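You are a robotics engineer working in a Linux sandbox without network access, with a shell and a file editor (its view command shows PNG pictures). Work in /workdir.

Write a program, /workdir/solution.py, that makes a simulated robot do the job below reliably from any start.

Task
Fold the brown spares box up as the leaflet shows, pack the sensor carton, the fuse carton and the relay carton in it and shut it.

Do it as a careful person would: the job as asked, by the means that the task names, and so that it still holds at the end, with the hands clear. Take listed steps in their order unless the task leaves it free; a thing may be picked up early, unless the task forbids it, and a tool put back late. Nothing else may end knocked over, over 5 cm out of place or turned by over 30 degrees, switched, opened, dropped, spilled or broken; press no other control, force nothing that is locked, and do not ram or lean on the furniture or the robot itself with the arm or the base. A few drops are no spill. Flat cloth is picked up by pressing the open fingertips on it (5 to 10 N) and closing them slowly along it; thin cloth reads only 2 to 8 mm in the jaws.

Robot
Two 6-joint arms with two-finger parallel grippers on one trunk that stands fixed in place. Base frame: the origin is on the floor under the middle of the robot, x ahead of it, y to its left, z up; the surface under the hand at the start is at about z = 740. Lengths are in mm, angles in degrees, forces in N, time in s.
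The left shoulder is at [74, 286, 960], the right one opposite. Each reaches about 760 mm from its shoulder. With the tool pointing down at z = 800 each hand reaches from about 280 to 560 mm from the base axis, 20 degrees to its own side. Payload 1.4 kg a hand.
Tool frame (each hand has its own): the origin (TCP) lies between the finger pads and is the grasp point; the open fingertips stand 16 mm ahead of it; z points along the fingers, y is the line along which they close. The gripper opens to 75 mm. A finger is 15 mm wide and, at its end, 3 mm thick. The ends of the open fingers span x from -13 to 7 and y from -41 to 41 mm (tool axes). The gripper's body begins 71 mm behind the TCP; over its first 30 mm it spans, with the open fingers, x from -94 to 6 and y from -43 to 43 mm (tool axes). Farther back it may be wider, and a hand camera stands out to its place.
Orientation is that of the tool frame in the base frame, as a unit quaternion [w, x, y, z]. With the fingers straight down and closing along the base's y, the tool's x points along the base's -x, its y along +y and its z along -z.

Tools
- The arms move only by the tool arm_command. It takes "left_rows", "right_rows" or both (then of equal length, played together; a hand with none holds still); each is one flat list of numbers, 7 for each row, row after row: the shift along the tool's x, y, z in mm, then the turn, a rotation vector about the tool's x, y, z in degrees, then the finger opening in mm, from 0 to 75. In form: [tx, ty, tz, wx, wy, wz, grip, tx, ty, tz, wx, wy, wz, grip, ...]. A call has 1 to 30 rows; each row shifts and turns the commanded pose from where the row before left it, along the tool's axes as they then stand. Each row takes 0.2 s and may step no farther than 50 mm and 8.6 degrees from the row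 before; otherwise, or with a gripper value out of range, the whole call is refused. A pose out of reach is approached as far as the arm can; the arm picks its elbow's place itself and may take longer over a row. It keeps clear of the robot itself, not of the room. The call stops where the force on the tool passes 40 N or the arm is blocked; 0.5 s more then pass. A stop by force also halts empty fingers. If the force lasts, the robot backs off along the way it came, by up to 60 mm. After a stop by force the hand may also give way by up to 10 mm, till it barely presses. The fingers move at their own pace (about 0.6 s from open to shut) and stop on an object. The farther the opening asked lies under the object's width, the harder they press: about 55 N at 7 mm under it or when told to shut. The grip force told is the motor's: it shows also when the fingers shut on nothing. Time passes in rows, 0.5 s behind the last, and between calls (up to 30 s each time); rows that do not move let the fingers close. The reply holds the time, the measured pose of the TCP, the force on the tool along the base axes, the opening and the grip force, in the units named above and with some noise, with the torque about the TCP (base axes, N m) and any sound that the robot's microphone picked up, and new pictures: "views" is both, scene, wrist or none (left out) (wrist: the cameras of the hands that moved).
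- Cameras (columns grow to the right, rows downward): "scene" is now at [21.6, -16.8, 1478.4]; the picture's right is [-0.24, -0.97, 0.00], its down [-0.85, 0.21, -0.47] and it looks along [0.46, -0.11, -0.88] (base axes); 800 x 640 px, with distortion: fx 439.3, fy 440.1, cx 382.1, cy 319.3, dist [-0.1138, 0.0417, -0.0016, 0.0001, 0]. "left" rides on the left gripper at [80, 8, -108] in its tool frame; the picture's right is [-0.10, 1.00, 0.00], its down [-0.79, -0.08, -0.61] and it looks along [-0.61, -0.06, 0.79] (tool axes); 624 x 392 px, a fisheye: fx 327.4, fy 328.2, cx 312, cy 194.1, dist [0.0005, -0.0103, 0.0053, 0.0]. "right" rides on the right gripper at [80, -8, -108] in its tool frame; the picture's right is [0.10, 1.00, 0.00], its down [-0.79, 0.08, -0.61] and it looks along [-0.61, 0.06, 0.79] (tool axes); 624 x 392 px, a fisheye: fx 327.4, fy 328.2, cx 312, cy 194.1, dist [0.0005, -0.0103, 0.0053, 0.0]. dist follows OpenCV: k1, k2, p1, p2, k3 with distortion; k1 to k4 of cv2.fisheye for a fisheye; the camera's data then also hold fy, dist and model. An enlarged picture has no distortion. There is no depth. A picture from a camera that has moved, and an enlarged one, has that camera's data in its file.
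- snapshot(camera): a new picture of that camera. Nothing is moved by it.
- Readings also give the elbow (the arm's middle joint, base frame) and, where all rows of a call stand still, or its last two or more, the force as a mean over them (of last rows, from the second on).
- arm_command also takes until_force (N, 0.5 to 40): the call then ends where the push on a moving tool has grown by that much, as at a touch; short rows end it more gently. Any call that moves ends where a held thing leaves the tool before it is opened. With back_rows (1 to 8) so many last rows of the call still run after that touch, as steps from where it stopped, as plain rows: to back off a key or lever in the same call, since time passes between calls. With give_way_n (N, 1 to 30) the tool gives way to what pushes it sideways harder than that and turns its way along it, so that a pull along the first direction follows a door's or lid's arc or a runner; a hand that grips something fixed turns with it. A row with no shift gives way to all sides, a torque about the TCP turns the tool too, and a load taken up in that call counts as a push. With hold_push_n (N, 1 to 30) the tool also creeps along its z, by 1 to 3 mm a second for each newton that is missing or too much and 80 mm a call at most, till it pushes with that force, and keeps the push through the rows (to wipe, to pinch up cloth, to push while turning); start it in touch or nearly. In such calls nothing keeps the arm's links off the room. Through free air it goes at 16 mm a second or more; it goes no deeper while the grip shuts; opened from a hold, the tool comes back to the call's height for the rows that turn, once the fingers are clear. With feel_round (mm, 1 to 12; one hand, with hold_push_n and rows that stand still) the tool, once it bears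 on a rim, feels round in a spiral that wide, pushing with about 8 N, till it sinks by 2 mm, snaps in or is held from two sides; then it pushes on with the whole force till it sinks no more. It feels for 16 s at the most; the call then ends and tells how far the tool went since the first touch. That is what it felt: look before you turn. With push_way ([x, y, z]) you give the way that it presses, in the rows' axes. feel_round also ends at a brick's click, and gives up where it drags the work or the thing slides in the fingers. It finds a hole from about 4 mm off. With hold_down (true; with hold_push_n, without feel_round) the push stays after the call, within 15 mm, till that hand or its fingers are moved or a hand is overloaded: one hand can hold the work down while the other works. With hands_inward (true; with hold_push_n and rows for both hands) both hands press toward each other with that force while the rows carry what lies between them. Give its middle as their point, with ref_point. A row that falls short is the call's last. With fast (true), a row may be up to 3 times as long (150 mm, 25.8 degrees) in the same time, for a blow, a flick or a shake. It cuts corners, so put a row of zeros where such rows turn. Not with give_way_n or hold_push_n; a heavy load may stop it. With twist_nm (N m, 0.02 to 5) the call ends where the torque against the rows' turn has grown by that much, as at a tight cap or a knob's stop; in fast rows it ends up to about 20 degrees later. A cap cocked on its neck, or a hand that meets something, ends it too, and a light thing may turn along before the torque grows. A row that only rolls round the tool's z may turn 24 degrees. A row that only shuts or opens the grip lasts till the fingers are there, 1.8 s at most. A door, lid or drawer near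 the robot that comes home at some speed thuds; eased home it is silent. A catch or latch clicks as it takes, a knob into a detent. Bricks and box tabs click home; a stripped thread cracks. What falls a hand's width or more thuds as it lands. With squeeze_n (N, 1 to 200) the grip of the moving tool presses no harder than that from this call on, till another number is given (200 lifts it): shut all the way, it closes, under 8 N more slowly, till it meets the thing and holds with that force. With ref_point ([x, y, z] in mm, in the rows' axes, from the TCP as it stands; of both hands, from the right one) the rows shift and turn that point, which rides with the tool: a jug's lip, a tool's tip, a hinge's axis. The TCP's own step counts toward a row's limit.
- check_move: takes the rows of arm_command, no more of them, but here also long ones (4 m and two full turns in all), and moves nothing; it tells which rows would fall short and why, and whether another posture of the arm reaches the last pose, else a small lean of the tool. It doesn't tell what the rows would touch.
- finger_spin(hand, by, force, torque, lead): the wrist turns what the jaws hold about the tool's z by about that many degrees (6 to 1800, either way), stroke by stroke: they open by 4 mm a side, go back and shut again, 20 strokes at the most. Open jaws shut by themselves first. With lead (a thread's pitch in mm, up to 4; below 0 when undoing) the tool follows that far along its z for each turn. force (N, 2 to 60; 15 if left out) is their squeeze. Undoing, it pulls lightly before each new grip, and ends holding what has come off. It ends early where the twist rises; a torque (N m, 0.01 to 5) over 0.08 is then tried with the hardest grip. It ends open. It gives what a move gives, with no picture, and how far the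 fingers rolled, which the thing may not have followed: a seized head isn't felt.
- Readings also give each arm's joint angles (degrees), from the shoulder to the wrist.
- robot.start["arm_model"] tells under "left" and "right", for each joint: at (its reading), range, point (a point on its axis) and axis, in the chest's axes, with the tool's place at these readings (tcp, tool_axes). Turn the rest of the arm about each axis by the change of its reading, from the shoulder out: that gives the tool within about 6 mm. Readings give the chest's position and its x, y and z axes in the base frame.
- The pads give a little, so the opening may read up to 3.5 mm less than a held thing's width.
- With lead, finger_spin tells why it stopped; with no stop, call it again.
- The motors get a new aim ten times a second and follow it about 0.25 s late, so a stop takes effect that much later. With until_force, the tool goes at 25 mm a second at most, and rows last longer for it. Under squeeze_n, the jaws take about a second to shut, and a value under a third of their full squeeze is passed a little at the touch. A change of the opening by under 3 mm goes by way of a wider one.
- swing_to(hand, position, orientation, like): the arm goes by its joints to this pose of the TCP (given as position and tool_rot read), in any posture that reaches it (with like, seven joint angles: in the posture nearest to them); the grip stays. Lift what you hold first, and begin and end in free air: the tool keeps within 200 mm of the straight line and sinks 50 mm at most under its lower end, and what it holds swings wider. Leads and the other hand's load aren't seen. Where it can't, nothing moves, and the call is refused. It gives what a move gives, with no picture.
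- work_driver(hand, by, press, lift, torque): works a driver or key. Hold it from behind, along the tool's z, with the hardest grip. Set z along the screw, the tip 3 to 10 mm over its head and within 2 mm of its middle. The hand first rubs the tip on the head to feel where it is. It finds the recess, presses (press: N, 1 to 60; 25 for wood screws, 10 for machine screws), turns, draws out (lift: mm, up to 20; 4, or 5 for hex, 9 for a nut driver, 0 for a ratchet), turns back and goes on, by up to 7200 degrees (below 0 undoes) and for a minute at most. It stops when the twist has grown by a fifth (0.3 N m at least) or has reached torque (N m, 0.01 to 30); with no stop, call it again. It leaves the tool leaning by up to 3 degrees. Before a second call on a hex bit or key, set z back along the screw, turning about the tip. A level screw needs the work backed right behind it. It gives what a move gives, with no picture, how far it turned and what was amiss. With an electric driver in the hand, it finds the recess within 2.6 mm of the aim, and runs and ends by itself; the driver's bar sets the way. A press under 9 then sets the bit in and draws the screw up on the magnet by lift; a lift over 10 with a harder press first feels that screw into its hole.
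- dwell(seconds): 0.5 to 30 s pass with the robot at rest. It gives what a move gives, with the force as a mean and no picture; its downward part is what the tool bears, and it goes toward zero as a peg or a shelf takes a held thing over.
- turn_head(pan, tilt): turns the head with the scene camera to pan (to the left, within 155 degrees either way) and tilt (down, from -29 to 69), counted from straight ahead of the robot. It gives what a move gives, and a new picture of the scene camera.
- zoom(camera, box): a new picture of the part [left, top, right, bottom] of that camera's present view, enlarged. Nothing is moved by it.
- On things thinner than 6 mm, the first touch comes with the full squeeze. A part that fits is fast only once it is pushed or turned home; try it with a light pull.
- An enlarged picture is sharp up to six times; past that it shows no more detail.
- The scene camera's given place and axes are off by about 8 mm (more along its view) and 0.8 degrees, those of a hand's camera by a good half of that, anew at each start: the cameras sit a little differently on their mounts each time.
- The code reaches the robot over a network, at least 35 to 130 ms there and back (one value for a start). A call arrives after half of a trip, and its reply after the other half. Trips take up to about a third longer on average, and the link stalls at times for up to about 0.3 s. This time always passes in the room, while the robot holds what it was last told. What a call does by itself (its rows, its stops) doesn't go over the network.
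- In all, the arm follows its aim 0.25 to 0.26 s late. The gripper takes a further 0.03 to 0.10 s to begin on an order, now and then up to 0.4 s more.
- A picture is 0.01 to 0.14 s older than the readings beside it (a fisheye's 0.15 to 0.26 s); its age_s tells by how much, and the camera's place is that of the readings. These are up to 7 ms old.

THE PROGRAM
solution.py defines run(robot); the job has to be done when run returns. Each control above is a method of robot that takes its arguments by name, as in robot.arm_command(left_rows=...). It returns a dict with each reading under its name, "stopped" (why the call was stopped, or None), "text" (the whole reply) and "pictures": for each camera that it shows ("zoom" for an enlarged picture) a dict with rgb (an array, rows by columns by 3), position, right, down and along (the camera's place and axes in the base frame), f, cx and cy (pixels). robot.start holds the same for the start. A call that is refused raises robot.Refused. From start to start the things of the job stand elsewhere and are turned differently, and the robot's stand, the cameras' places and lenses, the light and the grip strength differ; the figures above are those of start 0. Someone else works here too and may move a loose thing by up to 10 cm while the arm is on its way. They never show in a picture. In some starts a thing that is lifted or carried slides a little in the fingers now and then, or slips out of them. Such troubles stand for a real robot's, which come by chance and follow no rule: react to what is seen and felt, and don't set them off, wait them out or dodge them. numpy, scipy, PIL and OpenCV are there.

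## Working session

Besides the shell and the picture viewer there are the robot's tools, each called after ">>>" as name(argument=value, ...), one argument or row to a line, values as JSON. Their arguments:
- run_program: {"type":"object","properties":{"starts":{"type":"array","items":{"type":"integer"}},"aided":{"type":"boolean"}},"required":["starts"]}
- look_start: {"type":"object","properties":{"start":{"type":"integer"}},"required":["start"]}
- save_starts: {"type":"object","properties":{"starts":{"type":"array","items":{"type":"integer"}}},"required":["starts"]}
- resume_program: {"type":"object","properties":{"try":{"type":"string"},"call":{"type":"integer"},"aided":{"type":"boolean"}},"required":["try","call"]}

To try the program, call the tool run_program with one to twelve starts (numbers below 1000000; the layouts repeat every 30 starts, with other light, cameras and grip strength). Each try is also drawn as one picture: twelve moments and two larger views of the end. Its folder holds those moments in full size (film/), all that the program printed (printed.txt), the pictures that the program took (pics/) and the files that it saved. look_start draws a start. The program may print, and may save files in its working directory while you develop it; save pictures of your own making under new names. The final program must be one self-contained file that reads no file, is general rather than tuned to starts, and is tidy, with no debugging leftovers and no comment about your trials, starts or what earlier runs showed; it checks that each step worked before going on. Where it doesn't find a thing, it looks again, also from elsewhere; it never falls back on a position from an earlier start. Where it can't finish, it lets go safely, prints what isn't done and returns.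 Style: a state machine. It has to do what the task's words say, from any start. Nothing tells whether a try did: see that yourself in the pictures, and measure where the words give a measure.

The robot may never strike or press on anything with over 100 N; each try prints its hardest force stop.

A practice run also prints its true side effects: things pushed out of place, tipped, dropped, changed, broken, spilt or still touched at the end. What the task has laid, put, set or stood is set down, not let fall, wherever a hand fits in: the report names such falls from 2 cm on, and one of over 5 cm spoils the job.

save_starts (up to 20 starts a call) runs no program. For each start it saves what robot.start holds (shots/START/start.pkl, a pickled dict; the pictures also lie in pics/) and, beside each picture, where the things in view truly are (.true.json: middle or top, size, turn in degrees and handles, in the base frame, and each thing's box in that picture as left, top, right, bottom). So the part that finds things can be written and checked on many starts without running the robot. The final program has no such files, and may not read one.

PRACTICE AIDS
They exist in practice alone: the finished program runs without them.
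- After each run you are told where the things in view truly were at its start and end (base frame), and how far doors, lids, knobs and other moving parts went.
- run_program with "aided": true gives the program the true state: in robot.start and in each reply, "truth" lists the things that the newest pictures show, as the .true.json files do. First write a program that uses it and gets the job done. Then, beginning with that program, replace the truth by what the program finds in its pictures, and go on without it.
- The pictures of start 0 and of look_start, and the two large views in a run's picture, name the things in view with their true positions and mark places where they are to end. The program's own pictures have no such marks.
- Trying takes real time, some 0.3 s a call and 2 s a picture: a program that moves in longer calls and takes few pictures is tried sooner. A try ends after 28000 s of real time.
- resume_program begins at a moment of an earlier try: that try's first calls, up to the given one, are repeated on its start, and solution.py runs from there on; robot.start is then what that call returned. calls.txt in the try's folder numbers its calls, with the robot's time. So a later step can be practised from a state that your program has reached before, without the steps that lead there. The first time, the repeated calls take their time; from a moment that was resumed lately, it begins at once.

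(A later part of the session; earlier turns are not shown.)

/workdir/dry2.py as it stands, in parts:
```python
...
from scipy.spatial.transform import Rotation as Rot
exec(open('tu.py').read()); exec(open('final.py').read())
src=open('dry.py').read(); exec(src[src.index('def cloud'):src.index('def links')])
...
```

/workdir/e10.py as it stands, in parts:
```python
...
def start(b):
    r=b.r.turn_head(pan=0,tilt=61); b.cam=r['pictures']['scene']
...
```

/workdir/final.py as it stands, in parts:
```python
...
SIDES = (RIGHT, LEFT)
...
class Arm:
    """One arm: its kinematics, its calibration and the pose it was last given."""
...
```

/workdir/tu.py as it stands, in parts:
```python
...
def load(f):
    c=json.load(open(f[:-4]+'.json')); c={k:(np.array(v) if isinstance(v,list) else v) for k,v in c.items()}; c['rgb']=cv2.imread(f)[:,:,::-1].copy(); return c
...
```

>>> run_program(
  starts=[44],
  aided=true,
)

```text
start 44: the program ran to its end; ended at 39 s after 263 calls; force stops 0; side effects: none; picture: runs/070_start44/film.png
truly, at the start (base frame, mm): brown spares box middle [446.0, -124.0, 741.0], turned -121.0 degrees; sensor carton middle [210.0, 111.0, 752.0], turned 157.0 degrees; brown spares box inside top [447.0, -125.0, 743.0], turned -121.0 degrees; fuse carton middle [212.0, -181.0, 750.0], turned -153.0 degrees; relay carton middle [322.0, -339.0, 753.0], turned -50.0 degrees; brown spares box inner wall middle [330.0, -55.0, 741.0], turned to 0.0 degrees (shut 90.0, open 0.0); brown spares box wall top middle [349.0, -66.0, 741.0], turned to -0.0 degrees (shut 90.0, open 0.0); brown spares box front wall middle [368.0, -78.0, 741.0], turned to -0.0 degrees (shut 90.0, open 0.0); brown spares box left front ear middle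 [429.0, 26.0, 741.0], turned to 0.0 degrees (shut 90.0, open 0.0); brown spares box right front ear middle [305.0, -180.0, 741.0], turned to 0.0 degrees (shut 90.0, open 0.0); brown spares box right side middle [384.0, -228.0, 741.0], turned to 0.0 degrees (shut 90.0, open 0.0); brown spares box right back ear middle [461.0, -274.0, 741.0], turned to 0.0 degrees (shut 90.0, open 0.0); brown spares box left side middle [508.0, -21.0, 741.0], turned to 0.0 degrees (shut 90.0, open 0.0); brown spares box back wall middle [524.0, -171.0, 741.0], turned to -0.0 degrees (shut 90.0, open 0.0); brown spares box right lid wing middle [542.0, -311.0, 741.0], turned to 0.0 degrees (shut 90.0, open 0.0); brown spares box left back ear middle [585.0, -67.0, 741.0], turned to 0.0 degrees (shut 90.0, open 0.0)
truly, at the end (base frame, mm): brown spares box middle [446.0, -124.0, 741.0], turned -121.0 degrees; sensor carton middle [210.0, 111.0, 752.0], turned 157.0 degrees; brown spares box inside top [447.0, -125.0, 743.0], turned -121.0 degrees; fuse carton middle [212.0, -181.0, 750.0], turned -153.0 degrees; relay carton middle [322.0, -339.0, 753.0], turned -50.0 degrees; brown spares box right side middle [384.0, -228.0, 741.0], turned to 0.0 degrees (shut 90.0, open 0.0); brown spares box right front ear middle [305.0, -180.0, 741.0], turned to 0.0 degrees (shut 90.0, open 0.0); brown spares box right back ear middle [461.0, -274.0, 741.0], turned to 0.0 degrees (shut 90.0, open 0.0); brown spares box front wall middle [368.0, -78.0, 741.0], turned to -0.0 degrees (shut 90.0, open 0.0); brown spares box wall top middle [349.0, -66.0, 741.0], turned to -0.0 degrees (shut 90.0, open 0.0); brown spares box back wall middle [524.0, -171.0, 741.0], turned to -0.0 degrees (shut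 90.0, open 0.0); brown spares box inner wall middle [330.0, -55.0, 741.0], turned to 0.0 degrees (shut 90.0, open 0.0); brown spares box right lid wing middle [542.0, -311.0, 741.0], turned to 0.0 degrees (shut 90.0, open 0.0); brown spares box lid middle [597.0, -215.0, 741.0], turned to 0.0 degrees (shut 90.0, open 0.0); brown spares box left side middle [508.0, -21.0, 741.0], turned to 0.0 degrees (shut 90.0, open 0.0); brown spares box left front ear middle [429.0, 26.0, 741.0], turned to 0.0 degrees (shut 90.0, open 0.0)
truly, parts that move: brown spares box inner wall turns from 90 (shut) to 0 (open) degrees: 0 at the start, 0 to 0 on the way, 0 at the end; brown spares box wall top turns from 90 (shut) to 0 (open) degrees: -0 at the start, -0 to -0 on the way, -0 at the end; brown spares box front wall turns from 90 (shut) to 0 (open) degrees: -0 at the start, -0 to -0 on the way, -0 at the end; brown spares box left front ear turns from 90 (shut) to 0 (open) degrees: 0 at the start, 0 to 0 on the way, 0 at the end; brown spares box right front ear turns from 90 (shut) to 0 (open) degrees: 0 at the start, 0 to 0 on the way, 0 at the end; brown spares box right side turns from 90 (shut) to 0 (open) degrees: 0 at the start, 0 to 0 on the way, 0 at the end; brown spares box right back ear turns from 90 (shut) to 0 (open) degrees: 0 at the start, 0 to 0 on the way, 0 at the end; brown spares box left side turns from 90 (shut) to 0 (open) degrees: 0 at the start, 0 to 0 on the way, 0 at the end
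right hand would fall short: row 22, 23, 24, 25, 26, 27, 28, 29, 30 (row 22: the arm would meet the robot's body; short by 5.0 mm and 0.0 degrees; no clear posture reaches the last pose from here) ['stopped', 'text', 'right hand would fall short', 'truth', 'pictures']
every row is in reach ['stopped', 'text', 'every row is in reach', 'truth', 'pictures']
every row is in reach ['stopped', 'text', 'every row is in reach', 'truth', 'pictures']
[379.8, -199.5, 914.7] [ 388.55865803 -196.5201538   915.32654864] 7.3
t: 39.0
left_position: [239.7, 346.8, 956.9]
left_tool_rot: [-0.001, 0.002, 1.0, 0.001]
left_force: [-2.3, -1.5, -1.3]
left_torque: [0.06, -0.04, 0.05]
left_grip_width: 75.1
left_gripper_force: 0.0
left_joint angles: [-11.7, -9.2, 0.0, 118.3, 70.9, 90.1, -11.9]
left_elbow: [38.1, 295.0, 1221.0]
right_position: [386.7, -196.7, 921.4]
right_tool_rot: [-0.009, 0.711, -0.703, 0.005]
right_force: [-2.8, -1.6, -3.0]
right_torque: [0.02, -0.01, -0.06]
right_grip_width: 75.1
right_gripper_force: 0.0
right_joint angles: [24.4, 18.8, 0.0, 95.9, 64.1, 90.2, -66.3]
right_elbow: [156.0, -257.1, 1210.1]
chest position: [-0.1, -0.0, 960.0]
chest axes: [[1.0, 0.0, 0.0], [0.0, 1.0, 0.0], [0.0, 0.0, 1.0]]
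head pan, tilt: [-14.0, 65.9]
```

```bash
cd /workdir && cat > tb.py <<'E'
import pickle,re
exec(open('final.py').read())
D=pickle.load(open('runs/070_start44/probe.pkl','rb')); S=[]
from collections import Counter
print(Counter(re.sub(r'[\d.]+','',(re.search(r'\(row \d+: ([^;]*)',d[5]) or [0,'ok'])[1]) for d in D))
for axes,x0,y,z,g,t in D:
    m=re.search(r'\(row (\d+): ([^;]*)',t)
    if m and int(m[1])==1: continue
    n=int(m[1]) if m else 31
    S.append((axes,np.array([x0-4*(n-1)+2,y,z]),g,bool(m and 'body' in m[2])))
print(len(S),sum(s[3] for s in S))
arm=Arm(1,pickle.load(open('shots/0/start.pkl','rb')))
def sph(p):
    return [((p[0],-8,p[1]),p[2]),((-44,0,p[3]),p[4]),((-44,0,p[5]),p[6])]+[((x,s*p[9],-100),p[10]) for x in(p[7],p[8]) for s in(1,-1)]
def gap(p,axes,tip,each=False):
    o=[]
    for c,r in sph(p):
        q=tip+axes@c; d=np.array([q[0]-140,max(q[2]-p[11],p[12]-q[2])]); o.append(np.linalg.norm(np.maximum(d,0))+min(d.max(),0)-r)
    return o if each else min(o)
def res(p):
    g=np.array([gap(p,a,t) for a,t,_,_ in S]); hit=np.array([s[3] for s in S]); return np.r_[np.where(hit,g,np.minimum(g,0)),(p-p0)*.03]
p0=np.array([80,-128,45,-130,60,-180,65,-80,-10,30,35,890,760.])
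f=least_squares(res,p0,loss='soft_l1',f_scale=3); print(f.x.round()); r=f.fun[:len(S)]; print(np.percentile(r,[0,2,10,50,90,98,100]).round(1))
print(Counter(int(np.argmin(gap(f.x,a,t,1))) for a,t,_,h in S if h))
for (a,t,g,h),e in zip(S,r):
    if abs(e)>8: print(e.round(),t.round(),g,h,a[:,0].round(2),a[:,2].round(2),np.round(gap(f.x,a,t,1)))
E
python tb.py
```

```text
Counter({"the arm would meet the robot's body": 175, 'ok': 85})
260 175
[  92. -159.   27. -130.   60. -166.   17.  -50.  -25.    0.   90.  872.
  760.]
[-24.  -18.6  -9.5   0.   10.1  28.8  46.6]
Counter({5: 69, 3: 60, 0: 29, 6: 17})
-14.0 [250.   9. 745.] 0.0 True [-0.3  -0.94 -0.13] [ 0.42 -0.01 -0.91] [ -3.   9.  45.  -6.  -6. -14. -14.]
-16.0 [ 225. -363.  840.] 75.0 True [ 0.15 -0.97  0.17] [ 0.28 -0.13 -0.95] [124.  35. 107. -16. -16. -10. -10.]
-18.0 [269. -35. 805.] 0.0 True [ 0.12 -0.97 -0.21] [ 0.55  0.24 -0.8 ] [ 48.  10.  65. -18. -18. -16. -16.]
-13.0 [298. -25. 770.] 0.0 True [ 0.78 -0.62  0.07] [ 0.43  0.44 -0.79] [142.   9.  43. -13. -13.   7.   7.]
28.0 [199.  20. 840.] 75.0 True [-0.49 -0.86  0.13] [-0.29  0.02 -0.96] [120.  88. 162.  37.  37.  28.  28.]
-12.0 [ 295. -175.  805.] 75.0 True [ 0.45 -0.9   0.01] [ 0.56  0.27 -0.78] [102.  12.  60. -12. -12.  -1.  -1.]
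16.0 [180.  -6. 745.] 75.0 True [-0.41 -0.9   0.17] [-0.56  0.1  -0.82] [ 72.  71. 135.  27.  27.  16.  16.]
-13.0 [260. -90. 745.] 75.0 True [-0.22 -0.87 -0.45] [ 0.49  0.3  -0.82] [  1.   6.  40.  -8.  -8. -13. -13.]
-9.0 [ 241. -213.  745.] 0.0 True [-0.32 -0.89 -0.33] [ 0.28  0.24 -0.93] [ 7. 19. 64. -1. -1. -9. -9.]
-19.0 [291. -91. 745.] 75.0 True [ 0.87 -0.48  0.13] [ 0.36  0.43 -0.83] [150.   6.  36. -19. -19.   4.   4.]
-19.0 [ 253. -185.  745.] 75.0 True [-0.04 -0.96  0.27] [ 0.43 -0.26 -0.86] [ 34.  -1.  27. -18. -18. -19. -19.]
-20.0 [273.  29. 745.] 0.0 True [ 0.98 -0.06  0.17] [ 0.14 -0.33 -0.93] [178.  11.  53. -20. -20.   5.   5.]
-9.0 [ 260. -345.  745.] 75.0 True [ 0.25 -0.93  0.27] [ 0.27 -0.2  -0.94] [92. 15. 51. -9. -9. -2. -2.]
17.0 [ 193. -234.  805.] 75.0 True [-0.53 -0.8   0.28] [-0.39 -0.07 -0.92] [ 99.  73. 143.  29.  29.  17.  17.]
13.0 [ 247. -124.  745.] 75.0 True [ 0.66 -0.65 -0.38] [-0.29  0.25 -0.93] [192.  56. 117.  13.  13.  30.  30.]
-11.0 [ 310. -273.  805.] 0.0 True [-0.78  0.26 -0.57] [ 0.54 -0.21 -0.82] [-11.  90. 133.  72.  72.  49.  49.]
-11.0 [ 167. -300.  745.] 75.0 False [-0.93 -0.2   0.29] [-0.3  -0.02 -0.95] [ 25.  46. 102.  13.  13. -11. -11.]
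22.0 [ 181. -222.  770.] 75.0 True [-0.76 -0.59  0.27] [-0.52  0.3  -0.8 ] [ 47.  82. 146.  42.  42.  22.  22.]
19.0 [ 191. -111.  840.] 75.0 True [-0.8  0.6 -0.1] [-0.21 -0.43 -0.88] [ 76.  83. 153.  38.  38.  19.  19.]
-11.0 [ 220. -250.  840.] 0.0 False [ 0.48 -0.81 -0.34] [ 0.2   0.48 -0.85] [ 98.  40. 111. -11. -11. -11. -11.]
-8.0 [ 235. -309.  770.] 75.0 True [-0.05 -0.96  0.29] [ 0.14 -0.29 -0.95] [81. 19. 68. -7. -7. -8. -8.]
16.0 [180.  23. 770.] 0.0 True [-0.78 -0.55  0.29] [-0.46  0.2  -0.86] [ 48.  75. 138.  36.  36.  16.  16.]
-13.0 [302. -51. 840.] 0.0 True [ 0.65 -0.49  0.58] [ 0.56 -0.21 -0.8 ] [177.  18.  70. -13. -13.   7.   7.]
30.0 [ 216. -222.  840.] 0.0 True [-0.99  0.11  0.11] [-0.06  0.41 -0.91] [ 93.  91. 156.  52.  52.  30.  30.]
29.0 [ 194. -305.  770.] 75.0 True [-0.39 -0.92 -0.11] [-0.55  0.32 -0.77] [ 85.  83. 149.  39.  39.  29.  29.]
10.0 [202. -78. 745.] 75.0 True [-0.8  -0.6   0.01] [-0.25  0.32 -0.91] [ 10.  70. 124.  37.  37.  17.  17.]
9.0 [ 188. -203.  745.] 0.0 True [-0.58 -0.79 -0.22] [-0.36  0.49 -0.79] [ 32.  61. 119.  24.  24.   9.   9.]
-9.0 [ 223. -200.  745.] 75.0 True [-0.68 -0.73  0.02] [ 0.19 -0.2  -0.96] [ 3. 29. 71.  9.  9. -9. -9.]
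12.0 [ 202. -193.  840.] 0.0 True [-0.11 -0.93 -0.35] [-0.1   0.36 -0.93] [ 85.  71. 145.  20.  20.  12.  12.]
8.0 [ 258. -246.  745.] 75.0 True [-0.77  0.55 -0.32] [ 0.05 -0.45 -0.89] [  8.  86. 132.  62.  62.  42.  42.]
11.0 [ 176. -303.  805.] 75.0 True [-0.88 -0.25  0.41] [-0.42  0.01 -0.91] [ 90.  74. 143.  32.  32.  11.  11.]
-24.0 [ 232. -161.  745.] 0.0 True [-0.45 -0.85  0.27] [ 0.37 -0.45 -0.81] [  4.   3.  33. -13. -13. -24. -24.]
36.0 [ 176. -261.  890.] 75.0 True [ 0.02 -1.   -0.02] [-0.06  0.02 -1.  ] [157.  95. 174.  36.  36.  36.  36.]
10.0 [ 199. -134.  840.] 0.0 True [ 0.28 -0.95 -0.13] [-0.24  0.07 -0.97] [143.  67. 144.  10.  10.  12.  12.]
12.0 [ 199. -131.  840.] 0.0 True [-0.66 -0.75  0.  ] [-0.  0. -1.] [101.  72. 145.  25.  25.  12.  12.]
9.0 [ 187. -123.  745.] 0.0 True [-0.56 -0.8   0.24] [-0.39 -0.01 -0.92] [ 48.  62. 120.  24.  24.   9.   9.]
10.0 [253. -64. 745.] 75.0 True [ 0.55 -0.83 -0.04] [-0.15 -0.06 -0.99] [168.  48. 103.  10.  10.  24.  24.]
-12.0 [243. -99. 770.] 0.0 False [-0.63 -0.77 -0.13] [ 0.41 -0.17 -0.9 ] [  5.  21.  67.   4.   4. -12. -12.]
29.0 [ 188. -201.  805.] 75.0 True [-0.67  0.59  0.45] [-0.55  0.01 -0.84] [103.  90. 160.  46.  46.  29.  29.]
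27.0 [ 210. -305.  840.] 0.0 True [-0.92  0.39  0.02] [-0.03 -0.01 -1.  ] [103.  90. 160.  47.  47.  27.  27.]
-13.0 [ 248. -173.  770.] 0.0 True [ 0.04 -0.95  0.31] [ 0.3  -0.29 -0.91] [ 76.   8.  51. -13. -13. -12. -12.]
10.0 [ 255. -166.  745.] 75.0 True [ 0.54 -0.66 -0.51] [-0.13  0.54 -0.83] [164.  47. 100.  10.  10.  24.  24.]
-16.0 [235. -10. 840.] 75.0 True [-0.25 -0.96  0.15] [ 0.46 -0.25 -0.85] [ 95.  26.  91. -13. -13. -16. -16.]
9.0 [ 221. -131.  805.] 0.0 True [ 0.28 -0.87  0.41] [-0.32 -0.48 -0.82] [164.  52. 116.   9.   9.  16.  16.]
10.0 [ 243. -162.  745.] 0.0 True [ 0.38 -0.91  0.17] [-0.16 -0.24 -0.96] [148.  47.  99.  10.  10.  20.  20.]
8.0 [253. -69. 770.] 75.0 True [ 0.42 -0.91  0.01] [-0.06 -0.04 -1.  ] [151.  46. 106.   8.   8.  19.  19.]
-12.0 [228.  -0. 840.] 0.0 False [ 0.72 -0.65 -0.23] [ 0.13  0.46 -0.88] [139.  41. 113. -12. -12.  -6.  -6.]
-10.0 [244. -47. 770.] 0.0 True [ 0.91 -0.39 -0.15] [-0.21 -0.12 -0.97] [200.  37. 103. -10. -10.  13.  13.]
11.0 [ 195. -108.  805.] 75.0 True [-0.59 -0.77 -0.26] [-0.29  0.5  -0.82] [ 38.  70. 136.  27.  27.  11.  11.]
37.0 [ 238. -318.  840.] 0.0 True [-0.89  0.45 -0.09] [ 0.13  0.08 -0.99] [ 90.  97. 162.  58.  58.  37.  37.]
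-8.0 [ 172. -151.  745.] 0.0 False [-0.96 -0.    0.3 ] [-0.26  0.47 -0.85] [  5.  48. 101.  16.  16.  -8.  -8.]
-9.0 [212.  27. 840.] 0.0 False [ 0.68 -0.59 -0.43] [-0.01  0.59 -0.81] [127.  42. 113.  -9.  -9.  -8.  -8.]
-10.0 [216. -84. 840.] 0.0 True [ 0.38 -0.92  0.04] [ 0.11 -0.   -0.99] [139.  46. 121. -10. -10.  -3.  -3.]
33.0 [ 149. -357.  890.] 0.0 True [-0.15 -0.99 -0.08] [-0.35  0.13 -0.93] [139.  95. 175.  36.  36.  33.  33.]
-20.0 [289. -66. 745.] 0.0 True [ 0.75 -0.47  0.46] [ 0.41 -0.21 -0.89] [140.   2.  31. -20. -20.  -1.  -1.]
-13.0 [ 196. -188.  805.] 75.0 True [ 0.65 -0.73 -0.24] [-0.46 -0.12 -0.88] [172.  45. 121. -13. -13.   0.   0.]
47.0 [ 256. -285.  890.] 75.0 True [-0.79  0.61  0.02] [ 0.37  0.51 -0.77] [111.  96. 154.  62.  62.  47.  47.]
-12.0 [ 241. -320.  805.] 0.0 True [ 0.02 -0.87 -0.49] [ 0.28  0.47 -0.83] [ 43.  30.  91.  -7.  -7. -12. -12.]
9.0 [ 201. -188.  745.] 75.0 True [ 0.39 -0.91 -0.14] [-0.57 -0.12 -0.81] [167.  58. 123.   9.   9.  19.  19.]
-20.0 [248. -67. 745.] 75.0 True [-0.18 -0.98 -0.11] [ 0.43  0.02 -0.9 ] [  5.   1.  37. -15. -15. -20. -20.]
19.0 [ 217. -278.  805.] 75.0 True [-0.98  0.19  0.02] [-0.02 -0.   -1.  ] [ 68.  78. 142.  43.  43.  19.  19.]
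20.0 [ 201. -368.  840.] 75.0 True [-0.14 -0.99  0.07] [-0.25 -0.04 -0.97] [132.  75. 150.  22.  22.  20.  20.]
10.0 [ 239. -343.  745.] 0.0 True [ 0.4  -0.81  0.43] [-0.21 -0.54 -0.81] [154.  49. 100.  10.  10.  20.  20.]
12.0 [ 218. -238.  745.] 75.0 True [-0.85 -0.51 -0.08] [-0.22  0.49 -0.84] [ 12.  84. 137.  53.  53.  31.  31.]
-14.0 [139.  25. 840.] 75.0 True [-0.55 -0.82 -0.13] [-0.44  0.42 -0.8 ] [ 56.  52. 127.  -1.  -1. -14. -14.]
11.0 [ 204. -354.  840.] 75.0 True [-0.01 -0.99 -0.15] [-0.08  0.15 -0.98] [112.  67. 143.  14.  14.  11.  11.]
10.0 [238. -35. 745.] 0.0 True [-0.85 -0.5  -0.18] [-0.08  0.45 -0.89] [ 10.  86. 135.  59.  59.  37.  37.]
-16.0 [239. -75. 745.] 0.0 True [ 0.06 -0.8   0.6 ] [ 0.22 -0.58 -0.79] [ 68.   8.  43. -16. -16. -14. -14.]
```

```bash
cd /workdir && python - <<'E'
s=open('tb.py').read(); exec(s[:s.index('def sph')])
hit=np.array([s[3] for s in S])
def mk(p,g): return [((p[0],-8,p[1]),p[2]),((-44,0,p[3]),p[4])]+[((x,s*p[7],p[8]),p[9]) for x in(p[5],p[6]) for s in(1,-1)]+[((0,s*g/2*p[12],0),p[10]) for s in (1,-1)]
def gap(p,axes,tip,g,each=False):
    o=[]
    for c,r in mk(p,g):
        q=tip+axes@c; d=np.array([q[0]-140,q[2]-p[11]]); o.append(np.linalg.norm(np.maximum(d,0))+min(d.max(),0)-r)
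    return o if each else min(o)
def res(p):
    g=np.array([gap(p,a,t,g) for a,t,g,_ in S]); return np.r_[np.where(hit,g,np.minimum(g,0)),(p-p0)*.03]
for zt in (900,940,1000):
  p0=np.array([80,-128,45,-160,60,-90,0,40,-100,30,30,zt,1])
  f=least_squares(res,p0,loss='soft_l1',f_scale=3); print(f.x.round()); r=f.fun[:len(S)]; print(np.percentile(r,[0,2,10,50,90,98,100]).round(1))
  print(Counter(int(np.argmin(gap(f.x,a,t,g,1))) for a,t,g,h in S if h))
E
```

```text
Counter({"the arm would meet the robot's body": 175, 'ok': 85})
260 175
[  89. -148.   33. -190.   47.  -76.   -7.   33.  -74.   52.   23.  857.
    1.]
[-15.3 -11.2  -3.9   0.    3.7  21.7  51.4]
Counter({2: 59, 4: 46, 0: 32, 6: 20, 5: 10, 7: 6, 1: 2})
[  86. -139.   38.  -76.   96.  -90.    0.   40. -100.   30.   28.  845.
    1.]
[-23.2 -14.   -9.5   0.    4.8  19.3  63.7]
Counter({1: 116, 0: 34, 6: 19, 7: 6})
[  89. -148.   33.  -83.   82.  -82.   -2.   42.  -74.   43.   23.  857.
    1.]
[-15.2 -11.1  -3.2   0.    3.7  21.7  51.2]
Counter({2: 54, 4: 45, 0: 32, 6: 20, 5: 10, 1: 8, 7: 6})
```

```bash
cd /workdir && python - <<'E'
s=open('tb.py').read(); exec(s[:s.index('def sph')])
C=np.array([(x, y * side, z) for side in SIDES for x, y, z in ((94, 16, -140), (-94, 43, -88), (6, 43, -88),(0,20,0))])
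R=[]
for a,t,g,h in S:
    if h:
        q=t+C@a.T; i=q[:,0].argmin(); R.append((*q[i],i%4))
R=np.array(R)
for k in range(4):
  for lo,hi in((700,860),(860,900),(900,940),(940,1100)):
    for near in (0,1):
        m=(R[:,3]==k)&(R[:,2]>lo)&(R[:,2]<=hi)&((abs(R[:,1]+300)<90)==near)
        if m.any(): print(k,lo,'pedestal'*near,m.sum(),np.percentile(R[m,0],[0,50,90,100]).round())
E
```

```text
Counter({"the arm would meet the robot's body": 175, 'ok': 85})
260 175
0 700  12 [149. 159. 165. 169.]
0 700 pedestal 9 [153. 157. 170. 173.]
0 860  16 [121. 151. 171. 181.]
0 860 pedestal 17 [121. 157. 165. 174.]
0 900  9 [121. 137. 155. 165.]
0 900 pedestal 6 [133. 149. 163. 169.]
0 940  5 [125. 137. 168. 181.]
0 940 pedestal 15 [121. 129. 154. 157.]
1 700  34 [160. 174. 182. 184.]
1 700 pedestal 7 [173. 177. 182. 182.]
1 860  11 [161. 174. 180. 180.]
1 860 pedestal 2 [145. 159. 170. 173.]
1 900  4 [131. 139. 149. 150.]
1 900 pedestal 2 [168. 171. 173. 173.]
1 940  2 [136. 145. 152. 153.]
1 940 pedestal 1 [160. 160. 160. 160.]
2 700  3 [179. 181. 183. 183.]
2 700 pedestal 3 [179. 183. 185. 185.]
2 860  1 [178. 178. 178. 178.]
2 900  2 [161. 166. 170. 171.]
2 900 pedestal 3 [167. 168. 178. 181.]
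3 700  6 [125. 173. 181. 182.]
3 700 pedestal 4 [152. 178. 179. 179.]
3 860 pedestal 1 [130. 130. 130. 130.]
```

```bash
cd /workdir && python - <<'E'
s=open('tb.py').read(); exec(s[:s.index('def sph')])
C=np.array([(x, y * side, z) for side in SIDES for x, y, z in ((86, 14, -138), (-94, 43, -88), (6, 43, -88),(0,24,0))])
for zs,xs in(([930,1050],[185,140]),([900,1020],[185,140]),([920,1040],[184,140])):
    R=np.array([(lambda q:(q[:,0]-np.interp(q[:,2],zs,xs)).min())(t+C@a.T) for a,t,g,h in S if h])
    print(np.percentile(R,[0,10,50,90,97,100]).round())
E
```

```text
Counter({"the arm would meet the robot's body": 175, 'ok': 85})
260 175
[-63. -41. -17.  -5.  -2.  -1.]
[-63. -37. -16.  -5.  -2.  -1.]
[-62. -40. -15.  -4.  -1.   0.]
```

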